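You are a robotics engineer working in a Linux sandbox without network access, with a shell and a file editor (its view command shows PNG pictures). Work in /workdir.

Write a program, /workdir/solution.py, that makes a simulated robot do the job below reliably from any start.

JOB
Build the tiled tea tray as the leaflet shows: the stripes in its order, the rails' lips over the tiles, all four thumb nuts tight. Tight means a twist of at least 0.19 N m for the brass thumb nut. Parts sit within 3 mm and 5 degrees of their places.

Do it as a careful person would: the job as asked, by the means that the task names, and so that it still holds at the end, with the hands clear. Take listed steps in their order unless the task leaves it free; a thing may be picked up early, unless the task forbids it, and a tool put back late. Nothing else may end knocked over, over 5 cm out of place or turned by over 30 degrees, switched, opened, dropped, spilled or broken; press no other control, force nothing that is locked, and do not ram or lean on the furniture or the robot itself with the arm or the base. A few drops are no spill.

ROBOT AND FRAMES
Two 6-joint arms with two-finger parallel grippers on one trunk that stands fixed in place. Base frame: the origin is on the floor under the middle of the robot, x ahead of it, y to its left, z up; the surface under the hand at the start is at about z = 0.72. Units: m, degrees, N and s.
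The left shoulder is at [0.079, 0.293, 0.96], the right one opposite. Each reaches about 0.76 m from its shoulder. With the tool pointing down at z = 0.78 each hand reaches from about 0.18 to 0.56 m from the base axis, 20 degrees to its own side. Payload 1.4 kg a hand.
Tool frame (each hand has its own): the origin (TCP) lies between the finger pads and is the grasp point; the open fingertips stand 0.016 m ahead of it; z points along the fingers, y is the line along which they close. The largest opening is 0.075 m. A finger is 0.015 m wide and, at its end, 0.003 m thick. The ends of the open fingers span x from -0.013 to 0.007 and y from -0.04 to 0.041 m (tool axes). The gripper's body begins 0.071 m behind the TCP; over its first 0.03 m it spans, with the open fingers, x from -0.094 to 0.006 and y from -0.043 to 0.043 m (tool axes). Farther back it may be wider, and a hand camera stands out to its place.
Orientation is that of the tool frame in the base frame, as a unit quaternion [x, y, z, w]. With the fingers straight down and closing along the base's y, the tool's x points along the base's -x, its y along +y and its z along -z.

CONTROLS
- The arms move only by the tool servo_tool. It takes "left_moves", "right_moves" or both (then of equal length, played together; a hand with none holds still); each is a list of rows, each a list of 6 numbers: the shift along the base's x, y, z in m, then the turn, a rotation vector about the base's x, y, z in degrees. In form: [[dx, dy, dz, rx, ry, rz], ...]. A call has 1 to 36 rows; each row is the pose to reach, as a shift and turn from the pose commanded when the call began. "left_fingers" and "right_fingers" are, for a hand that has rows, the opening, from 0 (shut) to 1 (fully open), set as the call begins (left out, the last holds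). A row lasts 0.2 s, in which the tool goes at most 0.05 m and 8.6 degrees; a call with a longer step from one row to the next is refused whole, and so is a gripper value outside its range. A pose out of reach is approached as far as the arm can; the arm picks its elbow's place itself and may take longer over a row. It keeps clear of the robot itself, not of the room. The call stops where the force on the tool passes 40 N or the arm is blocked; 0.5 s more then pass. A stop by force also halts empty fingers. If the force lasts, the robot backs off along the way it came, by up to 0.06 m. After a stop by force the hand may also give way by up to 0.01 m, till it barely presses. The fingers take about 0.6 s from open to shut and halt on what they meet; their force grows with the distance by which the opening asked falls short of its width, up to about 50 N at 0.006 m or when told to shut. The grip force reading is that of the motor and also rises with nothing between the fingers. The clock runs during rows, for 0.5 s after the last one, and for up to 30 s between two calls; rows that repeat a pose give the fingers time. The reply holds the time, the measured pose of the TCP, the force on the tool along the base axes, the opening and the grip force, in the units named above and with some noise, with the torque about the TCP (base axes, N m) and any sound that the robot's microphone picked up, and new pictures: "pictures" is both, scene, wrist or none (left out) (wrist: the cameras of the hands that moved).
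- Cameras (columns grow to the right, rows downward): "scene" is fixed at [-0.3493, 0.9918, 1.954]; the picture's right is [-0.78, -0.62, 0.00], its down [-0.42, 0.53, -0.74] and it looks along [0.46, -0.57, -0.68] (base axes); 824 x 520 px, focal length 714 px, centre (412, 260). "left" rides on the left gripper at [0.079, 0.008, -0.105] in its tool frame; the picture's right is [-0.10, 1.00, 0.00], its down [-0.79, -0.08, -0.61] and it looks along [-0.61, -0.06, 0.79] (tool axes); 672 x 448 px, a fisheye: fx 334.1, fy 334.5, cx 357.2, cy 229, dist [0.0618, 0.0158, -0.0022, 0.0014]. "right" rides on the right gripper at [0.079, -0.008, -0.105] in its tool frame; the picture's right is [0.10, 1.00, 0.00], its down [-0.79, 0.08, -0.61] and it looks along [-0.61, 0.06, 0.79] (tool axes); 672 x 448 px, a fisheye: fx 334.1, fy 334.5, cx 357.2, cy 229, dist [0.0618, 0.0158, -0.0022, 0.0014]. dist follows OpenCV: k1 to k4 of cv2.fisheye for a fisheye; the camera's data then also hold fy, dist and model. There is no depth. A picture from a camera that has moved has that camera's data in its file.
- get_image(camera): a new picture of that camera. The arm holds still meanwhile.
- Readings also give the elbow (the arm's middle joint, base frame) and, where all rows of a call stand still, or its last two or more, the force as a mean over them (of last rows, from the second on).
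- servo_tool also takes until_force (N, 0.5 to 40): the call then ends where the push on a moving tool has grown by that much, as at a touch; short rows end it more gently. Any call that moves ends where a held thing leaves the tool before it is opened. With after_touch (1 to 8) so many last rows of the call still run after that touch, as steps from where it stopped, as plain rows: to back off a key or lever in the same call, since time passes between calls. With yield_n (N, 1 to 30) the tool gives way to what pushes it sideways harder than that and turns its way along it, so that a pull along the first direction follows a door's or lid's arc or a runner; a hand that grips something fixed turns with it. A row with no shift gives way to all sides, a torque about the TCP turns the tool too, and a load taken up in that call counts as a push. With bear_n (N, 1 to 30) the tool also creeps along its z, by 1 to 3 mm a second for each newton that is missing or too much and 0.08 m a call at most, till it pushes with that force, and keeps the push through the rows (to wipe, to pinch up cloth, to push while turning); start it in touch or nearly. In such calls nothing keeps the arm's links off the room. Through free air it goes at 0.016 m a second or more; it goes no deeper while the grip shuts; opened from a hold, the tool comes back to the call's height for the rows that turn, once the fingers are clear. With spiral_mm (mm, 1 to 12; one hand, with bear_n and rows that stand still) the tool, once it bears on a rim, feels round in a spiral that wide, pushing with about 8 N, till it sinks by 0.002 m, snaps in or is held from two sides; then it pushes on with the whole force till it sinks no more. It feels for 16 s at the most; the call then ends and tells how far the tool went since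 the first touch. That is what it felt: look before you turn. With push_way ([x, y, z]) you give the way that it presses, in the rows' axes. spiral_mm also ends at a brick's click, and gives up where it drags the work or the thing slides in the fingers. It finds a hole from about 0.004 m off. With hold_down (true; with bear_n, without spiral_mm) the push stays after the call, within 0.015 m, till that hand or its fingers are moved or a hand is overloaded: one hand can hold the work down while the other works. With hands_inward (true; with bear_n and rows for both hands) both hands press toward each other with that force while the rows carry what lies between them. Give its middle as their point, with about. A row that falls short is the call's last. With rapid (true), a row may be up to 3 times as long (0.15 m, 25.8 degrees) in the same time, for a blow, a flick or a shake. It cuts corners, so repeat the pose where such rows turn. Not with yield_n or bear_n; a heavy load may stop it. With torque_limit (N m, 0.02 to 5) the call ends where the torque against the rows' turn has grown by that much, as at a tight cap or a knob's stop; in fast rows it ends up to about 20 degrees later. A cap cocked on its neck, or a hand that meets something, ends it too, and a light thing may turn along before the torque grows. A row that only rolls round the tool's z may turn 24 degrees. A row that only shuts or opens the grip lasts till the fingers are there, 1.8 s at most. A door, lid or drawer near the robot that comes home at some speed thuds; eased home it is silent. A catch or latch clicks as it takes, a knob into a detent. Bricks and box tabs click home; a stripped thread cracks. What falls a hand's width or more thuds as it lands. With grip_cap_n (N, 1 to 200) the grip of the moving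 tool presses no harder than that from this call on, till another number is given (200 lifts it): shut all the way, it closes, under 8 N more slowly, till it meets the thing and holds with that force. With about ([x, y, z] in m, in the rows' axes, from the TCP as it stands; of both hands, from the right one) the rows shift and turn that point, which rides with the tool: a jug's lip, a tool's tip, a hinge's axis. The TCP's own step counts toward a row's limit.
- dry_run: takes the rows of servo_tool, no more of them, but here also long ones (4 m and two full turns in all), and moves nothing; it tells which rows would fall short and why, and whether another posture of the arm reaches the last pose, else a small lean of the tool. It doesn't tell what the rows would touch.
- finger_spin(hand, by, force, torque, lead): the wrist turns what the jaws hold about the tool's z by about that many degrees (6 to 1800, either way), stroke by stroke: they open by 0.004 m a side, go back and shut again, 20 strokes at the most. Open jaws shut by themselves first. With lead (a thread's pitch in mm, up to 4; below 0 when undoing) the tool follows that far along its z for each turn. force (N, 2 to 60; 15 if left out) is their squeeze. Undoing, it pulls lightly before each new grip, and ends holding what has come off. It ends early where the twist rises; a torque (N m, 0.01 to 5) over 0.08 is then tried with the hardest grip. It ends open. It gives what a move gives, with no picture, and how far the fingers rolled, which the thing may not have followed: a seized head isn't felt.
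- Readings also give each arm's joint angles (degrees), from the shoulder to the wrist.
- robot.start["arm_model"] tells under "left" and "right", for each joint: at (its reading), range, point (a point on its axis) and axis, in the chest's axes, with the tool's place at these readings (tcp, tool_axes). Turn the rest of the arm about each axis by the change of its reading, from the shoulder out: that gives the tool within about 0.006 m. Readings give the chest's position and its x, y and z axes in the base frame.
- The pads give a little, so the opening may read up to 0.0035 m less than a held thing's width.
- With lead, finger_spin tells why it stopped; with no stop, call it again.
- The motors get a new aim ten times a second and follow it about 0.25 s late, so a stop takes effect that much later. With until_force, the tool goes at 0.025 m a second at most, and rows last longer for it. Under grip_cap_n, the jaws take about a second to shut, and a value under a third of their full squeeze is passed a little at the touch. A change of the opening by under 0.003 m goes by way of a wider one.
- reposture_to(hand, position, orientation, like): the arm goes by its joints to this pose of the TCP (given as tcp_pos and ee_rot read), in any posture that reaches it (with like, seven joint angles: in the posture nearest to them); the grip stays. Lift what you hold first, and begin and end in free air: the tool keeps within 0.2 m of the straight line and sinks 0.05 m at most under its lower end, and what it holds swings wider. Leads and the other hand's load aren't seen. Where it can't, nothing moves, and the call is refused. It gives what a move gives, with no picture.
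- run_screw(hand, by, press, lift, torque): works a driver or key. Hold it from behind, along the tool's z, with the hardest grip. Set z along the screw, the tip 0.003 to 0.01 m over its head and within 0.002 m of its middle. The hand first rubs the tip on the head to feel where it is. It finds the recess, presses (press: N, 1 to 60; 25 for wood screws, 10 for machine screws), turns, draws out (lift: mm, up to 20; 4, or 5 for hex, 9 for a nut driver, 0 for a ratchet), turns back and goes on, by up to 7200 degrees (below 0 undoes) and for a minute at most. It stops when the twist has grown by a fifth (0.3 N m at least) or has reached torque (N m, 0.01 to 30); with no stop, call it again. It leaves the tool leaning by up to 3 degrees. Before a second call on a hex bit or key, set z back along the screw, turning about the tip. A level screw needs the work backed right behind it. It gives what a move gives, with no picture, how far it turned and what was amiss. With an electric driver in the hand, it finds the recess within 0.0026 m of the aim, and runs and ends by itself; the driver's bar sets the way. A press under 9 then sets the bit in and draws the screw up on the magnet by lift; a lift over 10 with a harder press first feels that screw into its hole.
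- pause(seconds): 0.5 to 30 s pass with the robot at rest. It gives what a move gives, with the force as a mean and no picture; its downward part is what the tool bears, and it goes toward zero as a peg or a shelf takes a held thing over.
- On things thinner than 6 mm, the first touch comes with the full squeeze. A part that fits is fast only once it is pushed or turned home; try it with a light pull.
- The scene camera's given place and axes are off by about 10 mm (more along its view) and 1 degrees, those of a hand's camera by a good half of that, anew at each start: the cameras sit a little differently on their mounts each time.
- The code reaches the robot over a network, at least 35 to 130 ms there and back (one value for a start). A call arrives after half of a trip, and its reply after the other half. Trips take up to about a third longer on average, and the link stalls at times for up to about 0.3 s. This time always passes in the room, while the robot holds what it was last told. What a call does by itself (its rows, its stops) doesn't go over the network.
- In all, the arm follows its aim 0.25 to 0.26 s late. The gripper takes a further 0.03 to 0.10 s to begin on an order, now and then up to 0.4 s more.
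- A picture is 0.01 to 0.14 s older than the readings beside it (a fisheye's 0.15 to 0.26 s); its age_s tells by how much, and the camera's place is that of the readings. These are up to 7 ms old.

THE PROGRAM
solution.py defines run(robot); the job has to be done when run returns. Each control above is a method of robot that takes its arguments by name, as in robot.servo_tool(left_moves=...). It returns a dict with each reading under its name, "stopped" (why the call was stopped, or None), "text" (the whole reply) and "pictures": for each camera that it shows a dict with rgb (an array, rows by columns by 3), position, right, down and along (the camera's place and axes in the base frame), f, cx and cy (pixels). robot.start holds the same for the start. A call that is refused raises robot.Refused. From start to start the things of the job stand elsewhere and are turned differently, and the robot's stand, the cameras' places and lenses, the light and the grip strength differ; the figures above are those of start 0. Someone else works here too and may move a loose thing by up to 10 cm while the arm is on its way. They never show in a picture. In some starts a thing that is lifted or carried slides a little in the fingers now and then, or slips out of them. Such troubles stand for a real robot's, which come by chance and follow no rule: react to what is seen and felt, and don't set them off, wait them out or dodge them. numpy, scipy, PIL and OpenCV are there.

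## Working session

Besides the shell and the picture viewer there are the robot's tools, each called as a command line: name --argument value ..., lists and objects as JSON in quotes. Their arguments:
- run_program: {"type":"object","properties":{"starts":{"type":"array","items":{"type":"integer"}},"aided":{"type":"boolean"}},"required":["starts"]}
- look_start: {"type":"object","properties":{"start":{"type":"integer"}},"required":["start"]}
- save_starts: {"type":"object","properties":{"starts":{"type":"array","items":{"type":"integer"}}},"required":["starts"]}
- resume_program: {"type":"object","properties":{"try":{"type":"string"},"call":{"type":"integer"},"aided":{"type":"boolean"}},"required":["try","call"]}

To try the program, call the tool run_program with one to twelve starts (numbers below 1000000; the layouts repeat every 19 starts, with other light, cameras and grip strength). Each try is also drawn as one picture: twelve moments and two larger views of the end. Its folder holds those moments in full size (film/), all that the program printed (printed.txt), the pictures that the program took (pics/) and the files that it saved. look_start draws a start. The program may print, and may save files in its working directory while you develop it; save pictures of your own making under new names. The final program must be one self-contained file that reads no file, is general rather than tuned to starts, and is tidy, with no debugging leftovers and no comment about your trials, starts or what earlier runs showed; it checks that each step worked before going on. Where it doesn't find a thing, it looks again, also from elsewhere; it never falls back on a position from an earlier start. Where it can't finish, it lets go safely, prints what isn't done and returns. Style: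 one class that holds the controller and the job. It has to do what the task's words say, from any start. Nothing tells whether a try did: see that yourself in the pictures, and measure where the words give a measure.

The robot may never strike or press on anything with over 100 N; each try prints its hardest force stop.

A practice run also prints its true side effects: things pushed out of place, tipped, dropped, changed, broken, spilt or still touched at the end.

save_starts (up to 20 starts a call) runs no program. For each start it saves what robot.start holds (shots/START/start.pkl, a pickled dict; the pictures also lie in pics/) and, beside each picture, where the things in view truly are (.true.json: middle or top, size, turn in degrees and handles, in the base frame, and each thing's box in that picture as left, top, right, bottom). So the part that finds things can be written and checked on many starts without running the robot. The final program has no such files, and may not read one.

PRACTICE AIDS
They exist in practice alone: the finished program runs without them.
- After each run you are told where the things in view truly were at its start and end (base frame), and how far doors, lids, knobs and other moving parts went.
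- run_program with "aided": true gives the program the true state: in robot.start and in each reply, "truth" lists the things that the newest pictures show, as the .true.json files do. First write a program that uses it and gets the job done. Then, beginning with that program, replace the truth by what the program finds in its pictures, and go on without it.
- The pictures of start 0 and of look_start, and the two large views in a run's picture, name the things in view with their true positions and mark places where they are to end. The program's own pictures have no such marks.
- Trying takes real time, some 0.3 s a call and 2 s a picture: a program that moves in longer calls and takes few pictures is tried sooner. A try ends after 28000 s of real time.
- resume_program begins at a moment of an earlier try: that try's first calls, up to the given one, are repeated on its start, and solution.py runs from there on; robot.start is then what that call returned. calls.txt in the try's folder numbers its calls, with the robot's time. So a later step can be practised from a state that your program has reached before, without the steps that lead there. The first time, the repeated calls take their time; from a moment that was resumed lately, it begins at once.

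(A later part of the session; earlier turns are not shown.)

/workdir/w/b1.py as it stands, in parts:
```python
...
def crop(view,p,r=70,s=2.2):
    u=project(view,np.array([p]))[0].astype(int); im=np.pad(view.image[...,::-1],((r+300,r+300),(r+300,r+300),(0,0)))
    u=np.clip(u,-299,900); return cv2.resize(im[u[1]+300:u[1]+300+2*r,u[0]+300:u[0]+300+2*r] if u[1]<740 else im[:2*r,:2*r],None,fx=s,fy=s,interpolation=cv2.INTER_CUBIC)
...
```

```bash
cd /workdir; sed -n '/^def ground_height/,$p' src/e_search.py
```

```text
def ground_height(points, things, margin=0.0):
    """The height of what lies under each point; the things count as wider by the margin."""
    heights = np.full(len(points), TABLE)
    if not len(points):
        return heights
    middle = points[:, :2].mean(0)
    radius = norm(points[:, :2] - middle).max() + 2 * margin
    for thing in things:
        if norm(thing.pose[:2, 3] - middle) > radius + norm(np.abs(thing.boxes).max((0, 1))):
            continue
        local = apply(inverse(thing.pose), points)
        for low, high in thing.boxes:
            over = ((local[:, :2] > low[:2] - margin) & (local[:, :2] < high[:2] + margin)).all(1)
            if over.any():
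                local[:, 2] = high[2] if thing.pose[2, 2] > 0 else low[2]
                heights = np.where(over, np.maximum(heights, apply(thing.pose, local)[:, 2]), heights)
    return heights


def resting_pose(part, x, y, yaw, things, margin=0.0, rolls=False):
    """How the part lies there: on the two places that carry it, on both sides of its middle.
    If it rolls, it also leans sideways as far as that lowers it."""
    pose = flat_pose(x, y, TABLE, yaw)
    if part.kind == 'nut':
        return flat_pose(x, y, ground_height(pose[None, :3, 3], things, margin)[0], yaw)
    along = np.linspace(-0.49, 0.49, 40) * part.size[0]
    across = (np.linspace(-0.46, 0.46, 9) if rolls else np.array([-0.3, 0.3])) * part.size[1]
    spots = np.stack(np.broadcast_arrays(along, across[:, None], 0.0), -1).reshape(-1, 3)
    ground, poses = ground_height(apply(pose, spots), things, margin).reshape(len(across), 40), []
    for roll in np.arange(-36, 37, 4) * DEG if rolls else (0,):
        heights = (ground - across[:, None] * np.tan(roll)).max(0)
        slopes = (heights[20:] - heights[:20, None]) / (along[20:] - along[:20, None])
        middles = heights[20:] - slopes * along[20:]
        pair = np.unravel_index(middles.argmax(), middles.shape)
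        poses.append(flat_pose(x, y, middles[pair], yaw) @ about(1, -np.arctan(slopes[pair])) @ about(0, roll))
    return min(poses, key=lambda pose: pose[2, 3])


def settle_part(part, things):
    """Takes the scatter out of a part's height and tilt, if it lies level on the things."""
    rest = resting_pose(part, *part.pose[:2, 3], yaw_of(part.pose), things, -0.002)
    step = difference(rest, part.pose)
    if rest[2, 2] > 0.9999 and abs(step[2]) < 0.003 and norm(step[3:]) < max(3 * DEG, 0.003 / part.size[0]):
        part.pose = rest


def part_freedom(part):
    """How a part may differ from its pose; one that lies level stays so."""
    if part.kind == 'nut' and part.place is not None:
        return freedom_of(0.3, 0.3, 1.5, 0, 0, 0)
    play, tilted = part.play, part.pose[2, 2] < 1 - 1e-9
    turn = 0 if part.kind == 'nut' else 0.06 * play / part.size[0]
    return freedom_of(play, play, 0.5 * tilted, 0.6 * tilted, 0.3 * tilted, turn, axes=part.pose)


def colours_at(view, spots, parts):
    """Log colours of those spots that the view shows and the parts do not hide."""
    pixels = project(view, spots)
    shown = (sample(view.clear, pixels, True) > 0) & ~hidden(spots, view.pose[:3, 3], parts)
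    return log_colour(balanced(view, sample(view.image, pixels)))[shown]


def top_colours(views, part, others):
    """Log colours of the part's top, one row for each spot and view."""
    spots = ground_grid(-0.4 * part.size, 0.41 * part.size, part.size[2], 0.006)[:, :3].reshape(-1, 3)
    return np.vstack([np.zeros((0, 3))] + [colours_at(view, apply(part.pose, spots), [part, *others]) for view in views])


def yellower(views, part):
    """By how much the part's top is yellower than the bare wood round it, if there is any."""
    ring, steps = ground_grid(-part.size / 2 - 0.016, part.size / 2 + 0.017, 0.0, 0.003).reshape(-1, 3), []
    ring = ring[(np.abs(ring[:, :2]) > part.size[:2] / 2 + 0.005).any(1)]
    for view in views:
        top, around = top_colours([view], part, []), colours_at(view, apply(part.pose, ring), [part])
        wood = around[likeness(around, (-0.05, 0, 0), (0.25, 0.05, 0.09)) > 0.3]
        if len(top) > 20 and len(wood) > 20:
            steps.append(np.median(wood[:, 2]) - np.median(top[:, 2]))
    return np.mean(steps or [np.inf])


def colour_name(colours, names):
    """The name that fits the colours best.  Glare only adds blue, so the yellower spots count."""
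    if not len(colours):
        return None
    typical = np.r_[np.median(colours[:, :2], 0), np.percentile(colours[:, 2], 25)]
    return max(names, key=lambda name: likeness(typical, COLOURS[name], (0.6, 0.09, 0.14)))


def clearness(views, part, others):
    """From 0 to 1: how clearly the part shows in the views where it is thought to lie."""
    groups = support(views, part, others)
    if 0 not in groups or groups[0][1] < 8:
        return 0.0
    if part.kind == 'nut':
        return groups[0][0]
    ends = [share for group, (share, count) in groups.items() if group > 0 and count >= 3]
    return float(np.sqrt(groups[0][0] * np.mean(ends or [0.3])))


def shift_to_edges(views, part, others, freedom, reach, pivot=None):
    edges = [edge for edge in (measure(view, part, others, reach) for view in views) if edge]
    if edges:
        pivot = part.pose[:3, 3] if pivot is None else pivot
        part.pose = nudged(part.pose, search_step(edges, pivot, freedom, reach), pivot)


def brass_window(view, centre):
    """Lines of sight round a point, each with its vote from -1 to 1 for brass."""
    sight, steps = unit(centre - view.pose[:3, 3]), np.arange(-0.021, 0.0211, 0.0014)
    right = unit(np.cross(view.pose[:3, 1], sight))
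    offsets = (steps[:, None, None] * np.cross(sight, right) + steps[:, None] * right).reshape(-1, 3)
    pixels = project(view, centre + offsets)
    colour = log_colour(balanced(view, sample(view.image, pixels)))
    votes = np.clip((-colour[:, 2] - colour[:, 1] / 2 - 0.5) / 0.15, -1, 1)
    votes *= sample(view.clear, pixels, True) * (colour[:, 0] > -2.3) * (colour[:, 0] < 0.4)
    return Record(centre=centre, offsets=np.float32(offsets), votes=votes,
                  rays=np.float32(unit(centre + offsets - view.pose[:3, 3])))


def meets_nut(window, middles, axes, margin=0.0):
    """For each nut, given by the middle of its rim and its axis: which of the window's lines meet it."""
    points, rays, middles, axes = window.offsets, window.rays, np.float32(middles - window.centre), np.float32(axes)
    height, climb = axes @ points.T - (axes * middles).sum(1)[:, None], axes @ rays.T + 1e-7
    a, b = 1.000001 - climb ** 2, (points * rays).sum(1) - middles @ rays.T - height * climb
    c = (points ** 2).sum(1) - 2 * middles @ points.T + (middles ** 2).sum(1)[:, None] - height ** 2
    met = False
    for radius, low, high in ((NUT_RADIUS, -NUT_RIM / 2, NUT_RIM / 2), (NUT_BOSS, -NUT_MIDDLE, 0)):
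        ends = (low - margin - height) / climb, (high + margin - height) / climb
        nearest = np.clip(-b / a, np.minimum(*ends), np.maximum(*ends))
        met = met | (c + nearest * (2 * b + a * nearest) < (radius + margin) ** 2)
    return met


def nut_depth(upness):
    """How far a nut reaches below the middle of its rim, by the upward part of its axis."""
    slant = np.sqrt(np.maximum(1 - upness ** 2, 0))
    return np.maximum(NUT_RADIUS * slant + NUT_RIM / 2 * np.abs(upness), NUT_BOSS * slant + NUT_MIDDLE * upness)


def covers_brass(windows, nut):
    """Up to 1: how well the nut's shape lies on the brass in the windows."""
    middle, axis, fits = apply(nut.pose, [NUT_MIDDLE * UP]), nut.pose[None, :3, 2], []
    for window in windows:
        core, body, hull = (meets_nut(window, middle, axis, margin)[0] for margin in (-0.003, 0, 0.003))
        fits.append((window.votes[body & ~core].sum() - window.votes[hull & ~body].sum()) / max((hull & ~core).sum(), 1))
    return np.mean(fits)


def nut_merit(views, windows, nut, others):
    """From 0 to 1: how well the nut's rim and hole lie on edges, and its shape on the brass."""
    groups = support(views, nut, others)
    rim, hole = (groups.get(group, groups.get(0, (0, 0)))[0] for group in (0, 1))
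    return (0.15 + 0.55 * rim + 0.3 * hole) * np.clip(covers_brass(windows, nut) + 0.15, 0, 1.05)


def leaning_poses(windows, ground):
    """Poses in which a nut that leans any way on that ground best covers the brass."""
    poses = []
    for heading in np.arange(5) * 72 * DEG:
        def nuts(guesses):
            tilts = 55 * DEG * about(2, heading)[:2, 0] + 22 * DEG * guesses[:, 2:]
            axes = np.c_[unit(tilts) * np.sin(norm(tilts))[:, None], np.cos(norm(tilts))]
            return np.c_[windows[0].centre[:2] + 0.003 * guesses[:, :2], ground + nut_depth(axes[:, 2])], axes

        def score(guesses, _):
            votes = np.mean([meets_nut(window, *nuts(guesses)) @ window.votes for window in windows], 0)
            return votes - 1.5 * (guesses ** 2).sum(1)

        (middle,), (axis,) = nuts(best_guess(score, 4, 60)[None])
        poses.append(rigid(middle - NUT_MIDDLE * axis, unit(np.cross(UP, axis)) * np.arccos(axis[2])))
    return poses


def leans(part):
    return part.kind == 'nut' and part.pose[2, 2] < np.cos(6 * DEG)


def fit_nut(views, nut, under, others, spread, reach):
    """Fits a loose nut and returns its merit.  It may stand upright or upside down, lean on an edge or
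    lie on its rim.  One view can't tell these apart: there it lies as it did, or is plainly upright."""
    def fit(pose, spread):
        nut.pose, tilt = pose, 5 * (abs(pose[2, 2]) < 1 - 1e-9)
        if spread:
            shift_to_edges(views, nut, others, freedom_of(spread, spread, 0.4, 0, 0, 0), reach)
        freedom = freedom_of(1.5, 1.5, 0.6, tilt, tilt, 0, axes=nut.pose)
        polish(views, [nut], [movable(nut, freedom, apply(nut.pose, NUT_MIDDLE * UP))], others, (1.7, 1.2))
        return nut_merit(views, windows, nut, others), nut.pose

    x, y, _ = middle = apply(nut.pose, NUT_MIDDLE * UP)
    windows, before = [brass_window(view, middle) for view in views], nut.pose
    if not any((window.votes > 0).sum() > 60 for window in windows):
        return 0.0
    around = ground_height(middle + ground_grid((-0.012, -0.012), (0.013, 0.013), 0.0, 0.004).reshape(-1, 3), under)
    grounds = sorted(set(np.round(np.sort(around)[[6, 24, 42]], 3)))
    tries = [fit(flat_pose(x, y, ground, 0), spread) for ground in grounds]
    if len(views) == 1:
        tries = [fit(before, spread)] + [(merit, pose) for merit, pose in tries if merit > 0.7]
    elif max(merit for merit, _ in tries) < 0.75:
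        for ground in grounds:
            odd = [fit(rigid((x, y, ground + NUT_HEIGHT), (np.pi, 0, 0)), spread)]
            odd += [fit(pose, 0) for pose in leaning_poses(windows[:3], ground)]
            tries += [(merit - 0.05, pose) for merit, pose in odd if pose[2, 2] < np.cos(15 * DEG)]
        dbg('   nut', sorted(((round(float(m), 2), round(np.arccos(np.clip(p[2, 2], -1, 1)) / DEG), round(p[2, 3] / MM)) for m, p in tries), reverse=True)[:5])  #dbg
    merit, nut.pose = max(tries, key=lambda attempt: attempt[0])
    return max(merit, 0.8 * covers_brass(windows, nut) * (leans(nut) or len(views) > 1))


def fit_loose(views, part, under, others, spread=4.0, reach=9):
    """Fits a part that lies about where its pose says, on those things.  Returns how clearly it shows."""
    def fit(pose, spread):
        part.pose, turn = pose, 0.07 * spread / part.size[0]
        shift_to_edges(views, part, others, freedom_of(spread, spread * 0.7, 0.4, 0, 0, turn, axes=pose), reach)
        shift_to_edges(views, part, others, freedom_of(2 * spread, 0, 0, 0, 0, 0, axes=part.pose), 2 * reach)
        freedom = freedom_of(2, 2, 0.5, 1.5 + 4 * (abs(pose[2, 1]) > 0.1), 0.4, 1, axes=part.pose)
        polish(views, [part], [movable(part, freedom)], others, (1.5, 1.1))
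        return clearness(views, part, others), part.pose

    if part.kind == 'nut':
        return fit_nut(views, part, under, others, spread, reach)
    tries = [fit(part.pose, spread)]
    if part.place is None:
        if part.sided:
            tries.append(fit(part.pose @ flat_pose(0, 0.005 * (part.kind == 'rail'), 0, np.pi), spread / 2))
        found, tried = part.pose, [part.pose]
        for margin, rolls in itertools.product((0.005, -0.005, 0.0), (False, True)):
            pose = resting_pose(part, *found[:2, 3], yaw_of(found), under, margin, rolls)
            if all(np.abs(pose - other)[2] @ (*part.size[:2] / 2, 0, 1) > 0.0012 for other in tried):
                tried.append(pose)
                merit, pose = fit(pose, spread / 2)
                tries.append((merit - 0.05 * rolls, pose))
    merit, part.pose = max(tries, key=lambda attempt: attempt[0])
    return merit


def best_views(views, point, count=4):
    """The views that show the point best."""
    def merit(view):
        around = point + np.array([(0.04, 0, 0), (-0.04, 0, 0), (0, 0.04, 0), (0, -0.04, 0), (0, 0, 0)])
        sight = view.pose[:3, 3] - point
        return sample(view.clear, project(view, around), True).mean() ** 2 * sight[2] / (sight @ sight)

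    return [view for view in sorted(views, key=merit, reverse=True)[:count] if merit(view) > 0]


def overlap(part, other):
    """The share of the part's middle line that lies within the other part."""
    line = np.linspace(-0.45, 0.45, 15)[:, None] * (part.size[0], 0, 0) + (0, 0, part.size[2] / 2)
    local = apply(inverse(other.pose) @ part.pose, line) - (0, 0, other.size[2] / 2)
    return (np.abs(local) < other.size / 2 + (0, 0.002, 0.001)).all(1).mean()


def distinct(places, count):
    """The first so many of the rows (x, y, yaw) that are not much like an earlier one."""
    chosen = []
    while len(places) and len(chosen) < count:
        chosen.append(places[0])
        step = places - places[0]
        places = places[(norm(step[:, :2]) > 0.015) | (np.abs(wrap(step[:, 2], np.pi)) > 12 * DEG)]
    return chosen


def guess_places(plan, wanted, known, tipped=False):
    """For each wanted (kind, colour), the likeliest places apart from the known parts, as parts that lie there."""
    names = [name for name in sorted(set(wanted), key=KIT.index) if not tipped or name[0] in ('tile', 'bar')]
    sizes = {name: tuple(make_part(*name, tipped=tipped).size[:2]) for name in names}
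    strips = find_strips(plan, {size for name, size in sizes.items() if name[0] != 'nut'})
    loose, guesses = [part for part in known if part.kind != 'board' and part.place is None], []
    for name, size in sizes.items():
        if name[0] == 'nut':
            lists = [np.array([(x, y, 0) for x, y in find_discs(plan)]).reshape(-1, 3)]
        else:
            spread = (0.6, 0.25, 0.5) if name[0] == 'bar' else (0.6, 0.08, 0.17)
            like = likeness(strips[size][:, 4:], COLOURS[name[1] or 'walnut'], spread)
            order = np.argsort(-strips[size][:, 0] - np.log(like + 1e-9))
            lists = [strips[size][order[like[order] > 0.1], 1:4]]
            lists += [find_beige(plan)] if name[1] == 'beige' and not tipped else []
        for places in lists:
            count = 4 if tipped else 5 + 2 * wanted.count(name) + 6 * (len(sizes) < 3)
            for rank, (x, y, yaw) in enumerate(distinct(places[ground_height(places * (1, 1, 0), loose) == TABLE], count)):
                guesses.append((rank, make_part(*name, flat_pose(x, y, TABLE, yaw), tipped)))
    return [part for _, part in sorted(guesses, key=lambda guess: guess[0])]


def fit_guess(views, part, known, mats):
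    """The part of that shape that lies about there, with the colour that it shows, or None.
    One that seems to lie on known things must show edges other than theirs; that one, or a
    tipped one, stays doubtful unless two views show it."""
    views = best_views(views, np.r_[part.pose[:2, 3], TABLE + 0.01])
    part.pose = part.pose @ rigid((0, -0.0025 * (part.kind == 'rail'), 0))
    part.merit = fit_loose(views, part, mats + known, known)
    if part.merit < 0.4 or part.kind == 'nut':
        return part if part.merit >= 0.4 else None
    own = [colour for colour in WIDTHS if WIDTHS[colour] == WIDTHS.get(part.colour)] or ['walnut']
    colour = colour_name(top_colours(views, part, known), own + ['mat', 'walnut', 'beige'])
    if colour not in own or colour == 'beige' and part.pose[2, 3] < TABLE + 0.003 and yellower(views, part) < 0.015:
        return None
    in_pocket = part.kind == 'tile' and not part.tipped and part.pose[2, 3] < TABLE + FLOOR + 0.002
    below = [thing for thing in known if thing.kind != 'board' or not in_pocket]
    on_top = ground_height(part.pose[None, :3, 3], below, 0.004)[0] > TABLE
    if on_top and clearness([apart_from_edges(view, known) for view in views], part, known) < 0.35:
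        return None
    found = make_part(part.kind, colour if part.kind == 'tile' else None, part.pose, part.tipped)
    odd = (on_top or part.tipped) and sum(clearness([view], part, known) > 0.35 for view in views) < 2
    found.merit = min(part.merit, 0.47) if odd else part.merit
    return found


def doubtful(part):
    return not part.sure and part.merit < (0.57 if part.colour == 'beige' or part.tipped else 0.48)


def find_parts(views, guesses, wanted, known, mats):
    """Finds as many as it can of the wanted (kind, colour) pairs, apart from the known parts."""
    found = []
    for guess in guesses:
        name, sure = (guess.kind, guess.colour), [part for part in found if part.merit > 0.62]
        guess.pose = resting_pose(guess, *guess.pose[:2, 3], yaw_of(guess.pose), mats + known)
        if (sum((part.kind, part.colour) == name for part in sure) < wanted.count(name) + (guess.kind == 'bar')
                and all(overlap(guess, part) < 0.3 or part.size[0] < guess.size[0] for part in sure)):
            found += filter(None, [fit_guess(views, guess, known, mats)])
    chosen, wanted = [], list(wanted)
    for part in sorted(found, key=lambda part: -part.merit - 0.5 * (part.kind == 'rail')):
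        if (part.kind, part.colour) in wanted and all(overlap(part, other) < 0.3 for other in chosen + known):
            wanted.remove((part.kind, part.colour))
            chosen.append(part)
    return chosen


def align_views(views, board, parts):
    """Fits the views and the parts to one another.  Returns each view's information matrix."""
    freedom = freedom_of(5, 5, 5, 1, 1, 1)
    free = [movable(view, freedom) for view in views]
    for view in views:
        edges = [edge for edge in (measure(view, part, [], 9) for part in (board, *parts)) if edge]
        if edges:
            pivot = np.vstack([edge.points for edge in edges]).mean(0)
            view.pose = nudged(view.pose, -search_step(edges, pivot, freedom_of(3, 3, 2, 0.4, 0.4, 0.4), 9), pivot)
    free += [movable(part, freedom_of(4, 4, 0.4, 0.5, 0.3, 1.5, axes=part.pose)) for part in parts]
    information, scale = polish(views, [board, *parts], free, widths=(3, 2, 1.3)), np.linalg.inv(freedom)
    return [scale.T @ information[k:k + 6, k:k + 6] @ scale for k in range(0, 6 * len(views), 6)]


def find_moved(views, board, load):
    """The motion of a board that has been moved with its load, or None."""
    shape, origin, best = tuple(board.size[:2]), board.pose, (0.45, None)
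    guesses = find_strips(plan_view(views, origin, (0.3, 0.24), TABLE + FRAME_TOP), [shape])[shape]
    for _, x, y, yaw in guesses[np.argsort(-guesses[:, 0])[:12], :4]:
        motion = flat_pose(x, y, TABLE, yaw_of(origin) + wrap(yaw - yaw_of(origin), np.pi)) @ inverse(origin)
        view = Record(**dict(vars(views[0]), pose=inverse(motion) @ views[0].pose))
        share = register(view, load, load, freedom_of(6, 6, 1, 0.2, 0.2, 2), origin[:3, 3], 14) or 0.0
        if share > best[0]:
            moved = views[0].pose @ inverse(view.pose) @ origin
            best = share, flat_pose(*moved[:2, 3], TABLE, yaw_of(moved)) @ inverse(origin)
    return best[1]


def seated_freedom(part):
    return freedom_of(1.5, 1, 1, 1 if part.kind == 'tile' else 0.3, 0.14 / part.size[0], 0.5, axes=part.pose)


def fit_seated(views, part, others):
    """Fits a part that should lie flat but may ride on something with a side or an end.
    Returns how clearly it shows."""
    start, tries = part.pose, []
    lifts = [(0, 0, 0)] + [(0, way, 0.004) for way in (-1, 1)] + [(1, way, 0.009) for way in (-1, 1) if part.kind == 'tile']
    for axis, way, lift in lifts:
        low = -way * part.size[axis] / 2 * np.eye(3)[axis]
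        turn = np.cross(-unit(low), UP) * np.arcsin(lift / part.size[axis])
        part.pose = start @ nudged(np.eye(4), np.r_[0, 0, 0, turn], low)
        shift_to_edges(views, part, others, seated_freedom(part) * (1.5 if lift else 0.7), 9)
        polish(views, [part], [movable(part, seated_freedom(part))], others, (1.5, 1.1))
        tries.append((clearness(views, part, others) - 0.03 * (lift > 0), part.pose))
        if tries[0][0] > 0.7:
            break
    merit, part.pose = max(tries, key=lambda attempt: attempt[0])
    return merit


def highest_side(part):
    """The middle of that lower edge of the part which lies highest."""
    middles = apply(part.pose, np.array([(1, 0, 0), (-1, 0, 0), (0, 1, 0), (0, -1, 0)]) * part.size / 2)
    return middles[middles[:, 2].argmax()]
```

```bash
cd /workdir; grep -nE "STEP 1[89]|STEP 2|PUSH|STROKE|TROUBLE|board slid|wide register" runs/019_start134/log.txt | sed -n '1,200p' | grep -vE "STEP 2 " | cut -c1-200; echo; awk '/STEP 20/{f=1} f' runs/019_start134/log.txt | head -50 | cut -c1-200
```

```text
250:  95  238.7 PUSH tile-black right [677.3 -87.2 738.0] [-0.7 0.7 0.0] 25.20 cost 5.56
461: 199  450.4 PUSH tile-white right [761.2 -223.7 738.0] [-0.7 0.7 0.0] 84.00 cost 7.53
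475: 207  489.0 PUSH tile-white right [628.1 -67.8 737.6] [-0.7 -0.7 0.0] 21.60 cost 2.61
504: 226  562.1 PUSH tile-grey right [705.2 -102.6 738.0] [-0.6 -0.8 0.0] 54.00 cost 4.87
855: 387  981.1 STEP 18 nut 1
856: 387  981.1 STROKE right 15 17
888: 402 1015.0 STROKE right 15 17
966: 442 1150.2 STEP 19 nut 2
994: 456 1181.0 STROKE right 15 17
996: 457 1184.1 wide register 0.50 0.51
997: 457 1184.1 wide register 0.50 0.51
998: 457 1184.1 wide register 0.50 0.50
999: 457 1184.1 wide register 0.50 0.51
1000: 457 1184.1 wide register 0.50 0.51
1001: 457 1184.1 wide register 0.50 0.51
1002: 457 1184.1 wide register 0.50 0.51
1003: 457 1184.1 wide register 0.50 0.51
1085: 499 1326.4 STEP 20 nut 3
1086: 499 1326.4 STROKE right 15 0
1087: 499 1326.4 PUSH rail right [296.0 -303.5 747.0] [0.7 -0.7 0.0] 17.00 cost 0.00
1098: 508 1344.6 wide register 0.44 0.72
1099: 508 1344.6 board slid [-12.3 11.9 -0.0 -0.0 -0.0 0.0]
1101: 508 1344.6 STROKE right 15 0
1102: 508 1344.6 PUSH rail right [298.4 -305.7 747.0] [0.7 -0.7 0.0] 17.00 cost 0.00
1113: 517 1364.5 wide register 0.42 0.72
1114: 517 1364.5 board slid [-14.5 14.7 0.0 -0.0 -0.0 0.2]
1132: 527 1389.4 board slid [-5.2 3.6 0.0 -0.0 0.0 0.1]
1219: 557 1441.8 STROKE right 15 0
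1220: 557 1441.8 TROUBLE the nut is out of reach
1223: 559 1444.6 STROKE right 15 0
1224: 559 1444.6 TROUBLE the nut is out of reach
1227: 561 1446.9 STROKE right 15 0
1228: 561 1446.9 TROUBLE the nut is out of reach
1231: 563 1449.1 STROKE right 15 0
1232: 563 1449.1 TROUBLE the nut is out of reach
1235: 565 1451.5 STROKE right 15 0
1236: 565 1451.5 TROUBLE the nut is out of reach
1239: 567 1453.9 STROKE right 15 0
1240: 567 1453.9 TROUBLE the nut is out of reach
1243: 569 1456.2 STROKE right 15 0
1244: 569 1456.2 TROUBLE the nut is out of reach
1247: 571 1458.4 STROKE right 15 0
1248: 571 1458.4 TROUBLE the nut is out of reach
1251: 573 1460.6 STROKE right 15 0
1252: 573 1460.6 TROUBLE the nut is out of reach
1255: 575 1462.8 STROKE right 15 0
1256: 575 1462.8 TROUBLE the nut is out of reach

 499 1326.4 STEP 20 nut 3
 499 1326.4 STROKE right 15 0
 499 1326.4 PUSH rail right [296.0 -303.5 747.0] [0.7 -0.7 0.0] 17.00 cost 0.00
 500 1330.5    . r [281.8 -304.9 767.9 42.4] lag [-3.2 -1.2 -0.1 0.4 0.0 -0.2] F [0.3 0.7 1.1] Mz 0.00 G 44 gap 0.0   PIC 
 500 1330.5 look [-0.3 -0.0 0.7 0.1 0.3 -0.3] fix [-0.3 -0.0 0.7 0.1 0.3 -0.3] share 0.68
 501 1332.5    . r [284.3 -303.5 752.2 42.8] lag [-0.8 0.1 0.9 0.1 0.1 -0.1] F [-1.2 -0.2 0.7] Mz 0.00 G 44 gap 0.0    
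 502 1333.5    . r [284.7 -303.7 751.4 42.8] lag [-1.0 -0.0 0.7 0.1 0.3 -0.2] F [-1.1 0.4 0.5] Mz -0.05 G 44 gap 0.0    
 503 1335.3    . r [290.1 -308.2 751.5 42.0] lag [-10.8 11.1 0.1 3.2 2.6 -1.0] F [-4.0 5.6 2.9] Mz 0.08 G 44 gap 0.0    
 504 1336.2    . r [290.5 -309.2 751.3 42.3] lag [-19.2 19.0 0.1 5.8 4.5 -1.6] F [-2.7 11.5 9.2] Mz 0.13 G 44 gap 0.0    
 505 1337.2    . r [290.7 -309.7 750.8 42.4] lag [-27.5 26.5 -0.4 8.0 6.4 -2.0] F [-5.6 10.7 16.6] Mz 0.17 G 44 gap 0.0    
 506 1338.1    . r [291.1 -310.9 750.6 42.4] lag [-35.4 33.0 -1.1 10.1 8.2 -2.5] F [-5.1 18.0 18.0] Mz 0.15 G 44 gap 0.0    
 507 1340.5    . r [294.3 -313.1 766.6 42.5] lag [-2.6 2.1 -0.8 0.7 0.8 -0.5] F [-1.5 -0.7 -0.6] Mz -0.03 G 44 gap 0.0    
 508 1344.6    . r [348.3 -378.9 860.2 -17.9] lag [1.0 0.8 0.5 0.2 -0.1 0.1] F [-1.7 0.3 -0.1] Mz 0.01 G 44 gap 0.0   PIC 
 508 1344.6 wide register 0.44 0.72
 508 1344.6 board slid [-12.3 11.9 -0.0 -0.0 -0.0 0.0]
 508 1344.6 look [2.9 -2.7 0.1 0.1 0.2 0.0] fix [2.9 -2.7 0.1 0.1 0.2 0.0] share 0.44
 508 1344.6 STROKE right 15 0
 508 1344.6 PUSH rail right [298.4 -305.7 747.0] [0.7 -0.7 0.0] 17.00 cost 0.00
 509 1350.5    . r [288.4 -306.2 768.6 42.4] lag [1.1 -0.3 0.6 0.1 0.1 -0.2] F [0.4 -0.9 0.5] Mz 0.01 G 44 gap 0.0   PIC 
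 509 1350.5 look [2.9 -2.6 0.5 0.4 0.2 -0.2] fix [2.9 -2.6 0.5 0.4 0.2 -0.2] share 0.69
 510 1352.5    . r [285.7 -302.8 752.7 43.1] lag [1.3 0.5 1.2 0.3 0.1 0.2] F [-0.2 -0.4 1.5] Mz -0.01 G 45 gap 0.0    
 511 1353.4    . r [284.4 -302.9 751.1 42.7] lag [1.1 0.9 0.6 0.2 0.2 0.0] F [0.3 -0.2 0.8] Mz 0.00 G 44 gap 0.0    
 512 1355.2    . r [290.2 -308.3 751.7 42.0] lag [-10.0 10.8 0.1 3.3 2.3 -0.9] F [-5.8 5.0 3.8] Mz 0.09 G 44 gap 0.0    
 513 1356.2    . r [290.3 -309.0 751.2 42.1] lag [-18.0 18.6 -0.2 5.5 4.5 -1.6] F [-2.0 8.2 8.2] Mz 0.09 G 44 gap 0.0    
 514 1357.1    . r [290.8 -309.6 751.1 42.3] lag [-25.5 26.0 -0.6 7.8 6.5 -2.0] F [-6.7 10.5 10.1] Mz 0.15 G 44 gap 0.0    
 515 1358.1    . r [291.2 -310.8 750.7 42.4] lag [-32.7 32.3 -1.3 9.9 8.0 -2.4] F [-2.7 16.1 14.5] Mz 0.07 G 44 gap 0.0    
 516 1360.5    . r [294.0 -312.7 768.1 42.4] lag [-2.1 2.1 0.5 0.6 0.4 -0.4] F [1.0 0.4 -1.4] Mz -0.02 G 44 gap 0.0    
 517 1364.5    . r [349.3 -381.8 860.1 -18.0] lag [-0.4 0.0 0.4 0.1 -0.0 0.2] F [1.7 -0.3 -2.0] Mz 0.00 G 44 gap 0.0   PIC 
 517 1364.5 wide register 0.42 0.72
 517 1364.5 board slid [-14.5 14.7 0.0 -0.0 -0.0 0.2]
 517 1364.5 look [3.4 -3.3 -0.1 0.1 0.2 -0.0] fix [3.4 -3.3 -0.1 0.1 0.2 -0.0] share 0.42
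 518 1371.3    . r [7.6 -548.1 846.8 -135.4] lag [0.5 2.0 -0.1 0.0 -0.0 0.1] F [-1.5 -0.9 0.3] Mz 0.04 G 45 gap 0.0   PIC 
 518 1371.3 look [0.6 0.8 -0.5 0.0 -0.1 0.0] fix [0.6 0.8 -0.5 0.0 -0.1 0.0] share 0.32
 519 1375.0    . r [-9.3 -543.2 847.4 -75.7] lag [0.1 0.6 -0.6 -0.1 -0.1 -0.2] F [0.3 0.0 -0.5] Mz -0.06 G 44 gap 0.0   PIC 
 519 1375.0 look [-0.2 -0.1 0.1 -0.0 -0.1 -0.0] fix [0.4 0.6 -0.4 0.0 -0.2 0.0] share 0.72
 519 1375.0 scan [4.5 -563.3 720.0] found nut [4.3 -562.2 721.7 0.0] 0.76 missing []
 520 1378.6    . r [-2.9 -565.3 773.7 -64.2] lag [1.6 -0.2 -1.1 -0.1 -0.2 -0.0] F [-0.7 0.3 1.0] Mz 0.01 G 0 gap 36.9   PIC 
 520 1378.6 look [-0.4 -2.3 -2.6 0.1 -0.0 0.0] fix [0.3 -1.6 -3.0 0.1 -0.2 0.1] share 0.66 focus 0.63 [3.8 -561.8 723.1 0.0] tilt 0.00
 520 1378.6 PLAN nut [3.8 -561.8 723.1 0.0] right cost 0.70 off 4.41 rot [0.0 16.0 0.0] spot None
 521 1380.3    . r [-3.9 -562.3 753.6 -64.4] lag [1.2 0.2 0.9 0.1 -0.3 -0.3] F [0.3 0.0 5.0] Mz -0.02 G 0 gap 36.9    
 522 1381.3    . r [-4.1 -562.1 753.5 -64.2] lag [2.0 0.6 1.6 0.2 -0.5 -0.2] F [0.9 -0.5 5.7] Mz -0.08 G 0 gap 36.9    
 523 1382.3    . r [-5.0 -562.3 753.3 -64.3] lag [1.9 0.8 2.1 0.1 -0.8 -0.3] F [1.4 -3.6 6.7] Mz -0.08 G 0 gap 36.9    
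 524 1383.2    . r [-4.7 -562.5 753.2 -64.1] lag [2.3 0.8 2.5 0.2 -0.5 -0.1] F [1.5 -1.4 8.4] Mz -0.09 G 0 gap 36.9    
 525 1384.6    . r [-4.3 -560.4 753.5 -64.2] lag [2.7 2.9 2.8 0.7 -0.7 -0.3] F [1.5 1.5 6.1] Mz -0.06 G 58 gap 24.5    
 525 1384.6 gripped nut gap 24.50 of 25.60
 526 1385.8    . r [-2.6 -561.3 768.3 -64.1] lag [1.4 -1.0 -0.2 -0.2 -0.1 0.1] F [-0.2 -0.1 -3.1] Mz -0.03 G 58 gap 24.5    
 527 1389.4    . r [199.5 -430.4 813.4 -32.6] lag [0.8 -0.0 0.8 -0.2 -0.2 -0.1] F [0.5 0.4 0.5] Mz 0.02 G 58 gap 24.5   PIC 
 527 1389.4 board slid [-5.2 3.6 0.0 -0.0 0.0 0.1]
 527 1389.4 look [0.9 -0.8 0.2 -0.2 -0.1 0.0] fix [0.9 -0.8 0.2 -0.2 -0.1 0.0] share 0.60 held 0.53 [2.2 -3.3 23.2] [8.6 15.1 -59.6]
 528 1391.5    . r [198.0 -423.1 800.2 -32.3] lag [0.9 -0.7 1.3 -0.4 -0.2 0.3] F [-0.3 -0.8 0.9] Mz 0.01 G 58 gap 24.5   PIC 
```

```bash
cd /workdir; cat src/f_controller.py | sed -n '1,215p'
```

```text
ATTEMPTS, MOST_STROKES = 10, 36
SLIDE, MOST_SLIDE = 0.017, 0.035  # how far the tray is slid at a time, and in all
TIGHT, TWIST_MARGIN = 0.19, 0.11  # N m; the margin is for the joints' friction in the reading


class TrayBuilder:
    """The controller of both arms, and the job.  A step that goes wrong raises RuntimeError."""

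    def __init__(self, robot):
        self.robot, self.arms, self.workers = robot, {}, []
        self.board, self.parts, self.mats, self.clutter = None, [], [], []
        self.lost = None  # what is to be found again
        self.ghosts = []  # parts as they were wrongly thought to lie
        self.snags = []  # where the fingers have met something unseen
        self.slid = 0.0  # how far the tray has been slid back
        for side, way in zip(SIDES, (1, -1)):
            picture = robot.start['pictures'][side]
            arm = Record(side=side, way=way, foot=rigid((0.06, 0.3 * way, robot.start['chest position'][2])),
                         errors=np.zeros(len(ARM_ERRORS)), fix=np.eye(4), sure_fix=np.eye(4),
                         wood=wood_colour(picture), held=None, grip=None, parked=False)
            self.take_readings(arm, robot.start)
            arm.command, arm.mount = arm.read, inverse(arm.read) @ camera_pose(picture)
            self.arms[side] = arm

    # ------------------------------------------------------------ moving

    def take_readings(self, arm, reply):
        arm.read = quaternion_pose(reply[f'{arm.side}_tcp_pos'], reply[f'{arm.side}_ee_rot'])
        arm.gap, arm.force = reply[f'{arm.side}_finger_gap'], np.array(reply[f'{arm.side}_force'])

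    def tool(self, arm):
        """Where the tool truly is."""
        return arm.fix @ true_tool(arm.foot, arm.errors, arm.read)

    def reading_for(self, arm, tool):
        return arm.foot @ forward(joints_for(arm.foot, arm.errors, inverse(arm.fix) @ tool)[0])

    def read_point(self, arm, point):
        """Where a point near the tool is, in the terms of the arm's readings."""
        return apply(arm.read @ inverse(self.tool(arm)), point)

    def postures(self, arm, tools):
        """The joints for these tool poses, as read and as they act: an arm whose wrist is truly
        pitched inward reaches less far, as if its elbow were straighter."""
        read, true = joints_for(arm.foot, arm.errors, tools)
        true[..., 2] -= np.clip(3 * (arm.errors[3] - DEG), 0, 9 * DEG)
        return read, true

    def room(self, arm, tools):
        """How far, as an angle, the arm stays from its limits at these tool poses."""
        read, true = self.postures(arm, tools)
        return np.min([joint_room(read), joint_room(true), (stand_room(arm.foot, arm.foot @ forward(read)) - 0.003) / 0.07], 0)

    def stretch(self, arm, tools):
        """By how much the elbow is straighter than is easy at these tool poses."""
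        return np.maximum(ELBOW_EASY - np.minimum(*self.postures(arm, tools))[..., 2], 0)

    def servo(self, arm, commands, gap=None, picture=False, may_stop=False, **options):
        """Plays commanded poses, in as many calls as they need."""
        if gap is not None:
            options[f'{arm.side}_fingers'] = float(np.clip(gap / 0.075, 0, 1))
        while commands:
            steps = [difference(pose, arm.command) for pose in commands[:36]]
            count = next((i for i, step in enumerate(steps) if norm(step[3:]) > 172 * DEG), len(steps))
            options[f'{arm.side}_moves'] = [(step / np.repeat([1, DEG], 3)).tolist() for step in steps[:count]]
            if picture and count == len(commands):
                options['pictures'] = 'wrist'
            reply = self.robot.servo_tool(**options)
            self.take_readings(arm, reply)
            arm.command, commands = commands[count - 1], commands[count:]
            lag = difference(arm.read, arm.command)
            if reply['stopped'] or 'out of reach' in reply['text'] and (norm(lag[:3]) > 0.012 or norm(lag[3:]) > 4 * DEG):
                arm.command = arm.read
            if arm.held:
                arm.held.pose = self.tool(arm) @ arm.grip
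            dbg_servo(self, arm, reply)  #dbg
            if reply['stopped']:
                if may_stop:
                    break
                raise RuntimeError(f'the {arm.side} hand was stopped')
        return reply

    def move(self, arm, *goals, pace=1.0, rest=1, **options):
        """Takes the tool through true poses, resting so many rows at the last, and wherever it must settle."""
        commands, to_foot = [arm.command], inverse(arm.foot)
        before = self.stretch(arm, true_tool(arm.foot, arm.errors, arm.command))
        for goal in goals:
            if self.room(arm, inverse(arm.fix) @ goal) < -6 * DEG:
                raise RuntimeError(f'a place is out of the {arm.side} hand\'s reach')
            rows = path_between(to_foot @ commands[-1], to_foot @ self.reading_for(arm, goal), pace)
            stretch = self.stretch(arm, inverse(arm.fix) @ goal)
            settling, before = int(np.clip(2 * (stretch - before), 0, stretch) / DEG), stretch
            commands += [arm.foot @ row for row in rows + rows[-1:] * (1 + settling)]
        arm.parked = arm.parked and not goals
        commands = commands[1:-1] + commands[-1:] * rest
        return self.servo(arm, commands, **options)

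    def correct(self, arm, goal, **options):
        """Adds to the command most of what the tool still lacks of the goal, against the joints' friction."""
        step = 0.8 * difference(goal, self.tool(arm))
        step /= max(1, norm(step[:3]) / 0.02, norm(step[3:]) / (4 * DEG))
        return self.servo(arm, [nudged(arm.command, step)] * 2, **options)

    def safe_height(self, arm):
        """The height of the TCP at which the hand and its load pass over everything."""
        tops = [apply(thing.pose, thing.boxes[:, 1])[:, 2].max() for thing in self.things() if thing is not arm.held]
        return max(tops, default=TABLE + 0.1) + TIP + (0.028 if arm.held else 0.02)

    def lifted(self, arm, pose, height):
        """The pose raised to that height, and drawn in so far that the arm is no more stretched than before."""
        allowed = self.stretch(arm, inverse(arm.fix) @ pose) + 2 * DEG
        pose = raised(pose, max(height - pose[2, 3], 0))
        inward = unit(np.r_[arm.foot[:2, 3] - pose[:2, 3], 0])
        options = np.array([rigid(inward * distance) @ pose for distance in np.arange(0, 0.15, 0.001)])
        tools = inverse(arm.fix) @ options
        return options[np.argmax((self.room(arm, tools) > -2 * DEG) & (self.stretch(arm, tools) < allowed))]

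    def travel(self, arm, goal, **options):
        """Goes up, across and down to the goal, with the other arm out of the way.  An unusual lag
        there is allowed for from then on."""
        for other in self.arms.values():
            if other is not arm:
                self.park(other)
        here, height = self.tool(arm), self.safe_height(arm)
        if norm(difference(goal, here)[:2]) > 0.08:
            arm.fix = np.eye(4)
            here = self.tool(arm)
        above = self.lifted(arm, goal, height + self.stretch(arm, goal) * MM / DEG)
        reply = self.move(arm, self.lifted(arm, here, height), above, goal, **options)
        lag, usual = difference(arm.read, arm.command), np.repeat([1.5 * MM, 0.4 * DEG], 3)
        arm.command = nudged(arm.command, 0.8 * (lag - np.clip(lag, -usual, usual)))
        return reply

    def park(self, arm):
        if not arm.parked:
            azimuth, height = arm.way * 42 * DEG, TABLE + 0.23
            place = arm.foot[:3, 3] + 0.27 * about(2, azimuth)[:3, 0]
            here = self.tool(arm)
            self.move(arm, self.lifted(arm, here, self.safe_height(arm)),
                      tool_pose((*(arm.foot[:2, 3] + (0.27, 0)), height), 0, 10 * DEG),
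                      tool_pose((*place[:2], height), azimuth, 10 * DEG))
            arm.parked = True

    def distance(self, arm, pose):
        return norm(pose[:2, 3] - arm.foot[:2, 3])

    def nearest_arm(self, pose):
        return min(self.workers, key=lambda arm: self.distance(arm, pose))

    def remoteness(self, part):
        return self.distance(self.nearest_arm(part.pose), part.pose)

    def things(self):
        return [self.board, *self.parts] if self.board else []

    # ------------------------------------------------------------ surveying

    def viewpoint(self, arm, target, yaw, tilt, distance):
        """A tool pose from which the camera sees the target, turned by yaw from the arm's heading."""
        outward = unit(np.r_[target[:2] - arm.foot[:2, 3], 0])
        for back in np.r_[np.arange(0, 0.3, 0.01), -np.arange(0, 0.3, 0.01)]:
            pose = tool_pose((0, 0, 0), np.arctan2(outward[1], outward[0]) + yaw, tilt)
            sight = pose[:3, :3] @ (-np.sin(17 * DEG), 0, np.cos(17 * DEG))
            pose[:3, 3] = target - distance * sight - pose[:3, :3] @ arm.mount[:3, 3] - back * outward
            pose[2, 3] = max(pose[2, 3], self.safe_height(arm) + 0.02)
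            margin = 3 * DEG if arm.errors.any() else 9 * DEG
            if (self.room(arm, pose) > margin and self.postures(arm, pose)[1][2] > ELBOW_EASY + margin
                    and self.distance(arm, pose) > 0.17):
                return pose
        return None

    def view_of(self, arm, reply):
        tool = self.tool(arm)
        view = make_view(reply['pictures'][arm.side], tool @ arm.mount, arm.wood)
        mask_hand(view, tool, arm.gap)
        return view

    def sight_board(self):
        """Finds the board roughly: in the first pictures, else in new ones from other places."""
        pictures = self.robot.start['pictures']
        views = [make_view(pictures['scene'], camera_pose(pictures['scene']), wood_colour(pictures['scene']))]
        views += [self.view_of(arm, self.robot.start) for arm in self.arms.values()]
        for side, y in (('right', -0.1), ('left', 0.1), ('right', -0.4), ('left', 0.4), (None, None)):
            pose = find_board(views, flat_pose(0.42, 0, 0, 0), (0.33, 0.75))
            if pose is not None:
                self.board = make_part('board', pose=pose)
                return
            if side:
                arm = self.arms[side]
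                goal = self.viewpoint(arm, np.array([0.42, y, TABLE]), 0, 10 * DEG, 0.34)
                views = [self.view_of(arm, self.travel(arm, goal, rest=3, picture=True))]
        raise RuntimeError('the board is not to be seen')

    def photograph(self, arm, targets, gap):
        """Pictures of (place on the board's plane, yaw, tilt, distance), each with its readings."""
        shots = []
        for place, yaw, tilt, distance in targets:
            goal = self.viewpoint(arm, apply(self.board.pose, (*place, 0)), yaw * DEG, tilt * DEG, distance)
            if goal is not None:
                reply = self.travel(arm, goal, rest=3, gap=gap, picture=True)
                shots.append(Record(arm=arm, read=arm.read, gap=arm.gap, weight=None,
                                    picture=reply['pictures'][arm.side]))
        return shots

    def develop(self, shot):
        arm = shot.arm
        tool = true_tool(arm.foot, arm.errors, shot.read)
        view = make_view(shot.picture, tool @ arm.mount, arm.wood)
        mask_hand(view, tool, shot.gap)
        return view

    def calibrate(self, arm, sightings):
        """Measures where the arm's camera sits and how its readings err, on pictures of the board."""
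        shots = self.photograph(arm, [((0, 0), arm.way * yaw, tilt, distance) for yaw, tilt, distance in (
```

```bash
cd /workdir; ls runs/019_start134/film | head -20; python - <<'E'
from PIL import Image
import glob
fs=sorted(glob.glob('runs/019_start134/film/*'))
a=Image.open(fs[0]); b=Image.open(fs[-1]); print(a.size,b.size,fs[0],fs[-1])
im=Image.new('RGB',(a.width+b.width,max(a.height,b.height))); im.paste(a,(0,0)); im.paste(b,(a.width,0)); im.save('w/a.png')
E
grep -n "def stand_room" -A16 src/d_arm.py
```

```text
00_0s.png
01_44s.png
02_119s.png
03_165s.png
04_229s.png
05_328s.png
06_470s.png
07_670s.png
08_926s.png
09_1088s.png
10_1275s.png
11_1469s.png
(640, 400) (640, 400) runs/019_start134/film/00_0s.png runs/019_start134/film/11_1469s.png
84:def stand_room(foot, read):
85-    """How far the gripper and its camera stay from the box round the robot's stand, which no arm enters."""
86-    x, y, z = np.moveaxis(read[..., :3, :] @ np.array([(-0.037, 0, -0.057, 1), (0.086, 0, -0.133, 1)]).T, -2, 0)
87-    beyond = np.maximum(np.stack([x - 0.142, np.abs(y) - 0.417, z - foot[2, 3] + 0.106], -1), 0)
88-    return (norm(beyond) - (0.09, 0.035)).min(-1)
89-
90-
91-def path_between(start, goal, pace):
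92-    """Poses for the rows of a move, in the foot's frame.  The wrist swings round the foot, so that
93-    the way stays within reach, and a level load stays level."""
94-    def numbers(pose):
95-        wrist = pose[:3, 3] - TCP_ASIDE * pose[:3, 0] - HAND * pose[:3, 2]
96-        azimuth = np.arctan2(wrist[1], wrist[0])
97-        turn = about(2, -azimuth) @ pose @ DOWN
98-        return np.array([azimuth, norm(wrist[:2]), pose[2, 3], np.arctan2(-turn[0, 1], turn[1, 1]),
99-                         np.arctan2(turn[2, 0], turn[2, 2]), np.arcsin(turn[2, 1])])
100-
```

View /workdir/w/a.png

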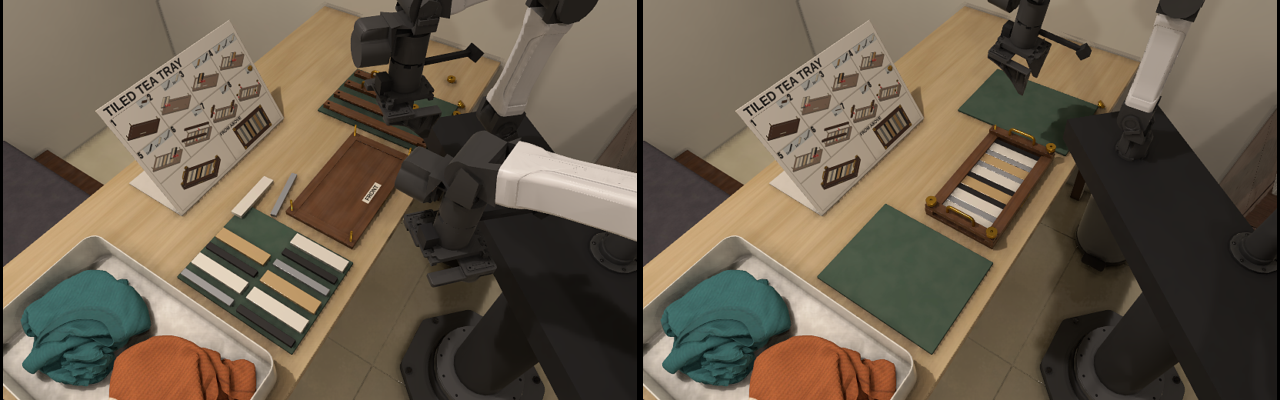

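```bash
cd /workdir; for r in 119 120 121 122 123 125 126 127 128; do echo "== $r $(tail -1 runs/019_start$r/log.txt | cut -c1-14)"; grep -E "TROUBLE|TWIST|RAKE" runs/019_start$r/log.txt | cut -c1-130; done
```

```text
== 119  603 1644.6   
 190  436.5 RAKE tile-black [727.7 232.4 720.0 -71.1] merit 11.13 [704.4 218.5 720.0 -47.1]
 397 1040.0 TWIST idle 0.03 [7.0 16.0 21.0 32.0]
 468 1261.1 TWIST idle 0.03 [18.0 33.0]
 516 1377.3 TWIST idle 0.03 [1.0 4.0 0.0 -1.0 4.0 0.0 2.0 -2.0 1.0 3.0]
 536 1440.1 TWIST idle 0.03 [19.0 38.0]
 539 1448.5 TROUBLE the nut is not where it was
 598 1633.7 TWIST idle 0.03 [13.0 26.0 37.0]
== 120  580 1527.9   
  45  169.1 TROUBLE the tile is not where it was
 387  972.4 TWIST idle 0.03 [16.0 20.0 32.0]
 455 1165.0 TWIST idle 0.03 [42.0]
 515 1341.9 TWIST idle 0.03 [27.0 36.0]
 575 1517.8 TWIST idle 0.03 [34.0]
== 121  692 1810.5   
 261  588.4 TROUBLE the left hand was stopped
 358  869.1 TROUBLE the left hand was stopped
 405  964.8 TROUBLE a place is out of the left hand's reach
 502 1257.0 TWIST idle 0.03 [8.0 18.0 21.0 27.0 29.0 40.0]
 569 1452.3 TWIST idle 0.03 [14.0 20.0 26.0 16.0 20.0 35.0]
 628 1623.6 TWIST idle 0.03 [29.0 27.0 18.0 13.0 24.0 37.0]
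 687 1800.4 TWIST idle 0.03 [27.0 26.0 28.0 18.0 20.0 32.0]
== 122  630 1722.8   
 426 1113.7 TWIST idle 0.05 [18.0 23.0 31.0]
 485 1304.8 TWIST idle 0.04 [24.0 32.0]
 550 1501.1 TWIST idle 0.05 [26.0 35.0]
 625 1712.6 TWIST idle 0.03 [25.0 17.0 28.0 28.0 40.0]
== 123  658 1790.6   
 374  960.0 TROUBLE the bar is not where it was
 404 1040.2 TROUBLE a place is out of the right hand's reach
 461 1219.8 TWIST idle 0.03 [32.0]
 539 1447.5 TWIST idle 0.03 [19.0 22.0 30.0]
 593 1600.4 TWIST idle 0.03 [4.0 10.0 11.0 15.0 21.0 30.0]
 653 1780.8 TWIST idle 0.03 [25.0 33.0]
== 125  602 1646.1   
 229  552.3 RAKE tile-black [678.5 180.9 720.0 -77.4] merit 11.63 [667.4 177.4 720.0 -67.1]
 425 1105.8 TWIST idle 0.03 [17.0 18.0 21.0 32.0]
 482 1291.1 TWIST idle 0.03 [14.0 22.0 26.0 38.0]
 540 1465.8 TWIST idle 0.03 [27.0 27.0 19.0 20.0 36.0]
 597 1636.3 TWIST idle 0.03 [27.0 38.0]
== 126  588 1640.7   
 204  468.9 RAKE tile-black [707.7 337.0 720.0 -73.8] merit 10.97 [680.0 320.7 720.0 -45.2]
 404 1085.5 TWIST idle 0.03 [10.0 21.0 32.0]
 461 1253.9 TWIST idle 0.03 [23.0 33.0]
 521 1438.1 TWIST idle 0.03 [13.0 29.0 31.0]
 583 1630.1 TWIST idle 0.03 [28.0 20.0 18.0 10.0 26.0 31.0]
== 127  627 1626.6   
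  89  247.3 TROUBLE the tile is not where it was
 431 1061.1 TWIST idle 0.07 [9.0 17.0 26.0 31.0]
 503 1265.8 TWIST idle 0.03 [14.0 27.0 45.0]
 560 1439.6 TWIST idle 0.03 [28.0 33.0]
 622 1616.2 TWIST idle 0.03 [11.0 16.0 31.0]
== 128  622 1711.6   
  33  153.4 TROUBLE the left hand was stopped
 110  299.9 TROUBLE the left hand was stopped
 314  802.7 TROUBLE the right hand was stopped
 408 1092.3 TWIST idle 0.03 [18.0 24.0 30.0]
 475 1277.6 TWIST idle 0.03 [16.0 26.0 31.0]
 531 1444.8 TWIST idle 0.03 [29.0 28.0 35.0]
 551 1496.7 TROUBLE the right hand was stopped
 617 1701.5 TWIST idle 0.03 [19.0 25.0 35.0]
```

```bash
cd /workdir; python - <<'E'
from PIL import Image
import glob
im=Image.new('RGB',(3*520,3*360))
for i,r in enumerate((119,120,121,122,123,125,126,127,128)):
    fs=sorted(glob.glob(f'runs/019_start{r}/film/*'))
    a=Image.open(fs[-1]).crop((150,70,450,278)).resize((520,360),Image.LANCZOS)
    im.paste(a,((i%3)*520,(i//3)*360))
im.save('w/a.png')
E
tail -30 runs/019_start119/printed.txt | cut -c1-250
```

```text
The tray is built.
calls 603 t 1644.6 wall 3075 cpu 225
```

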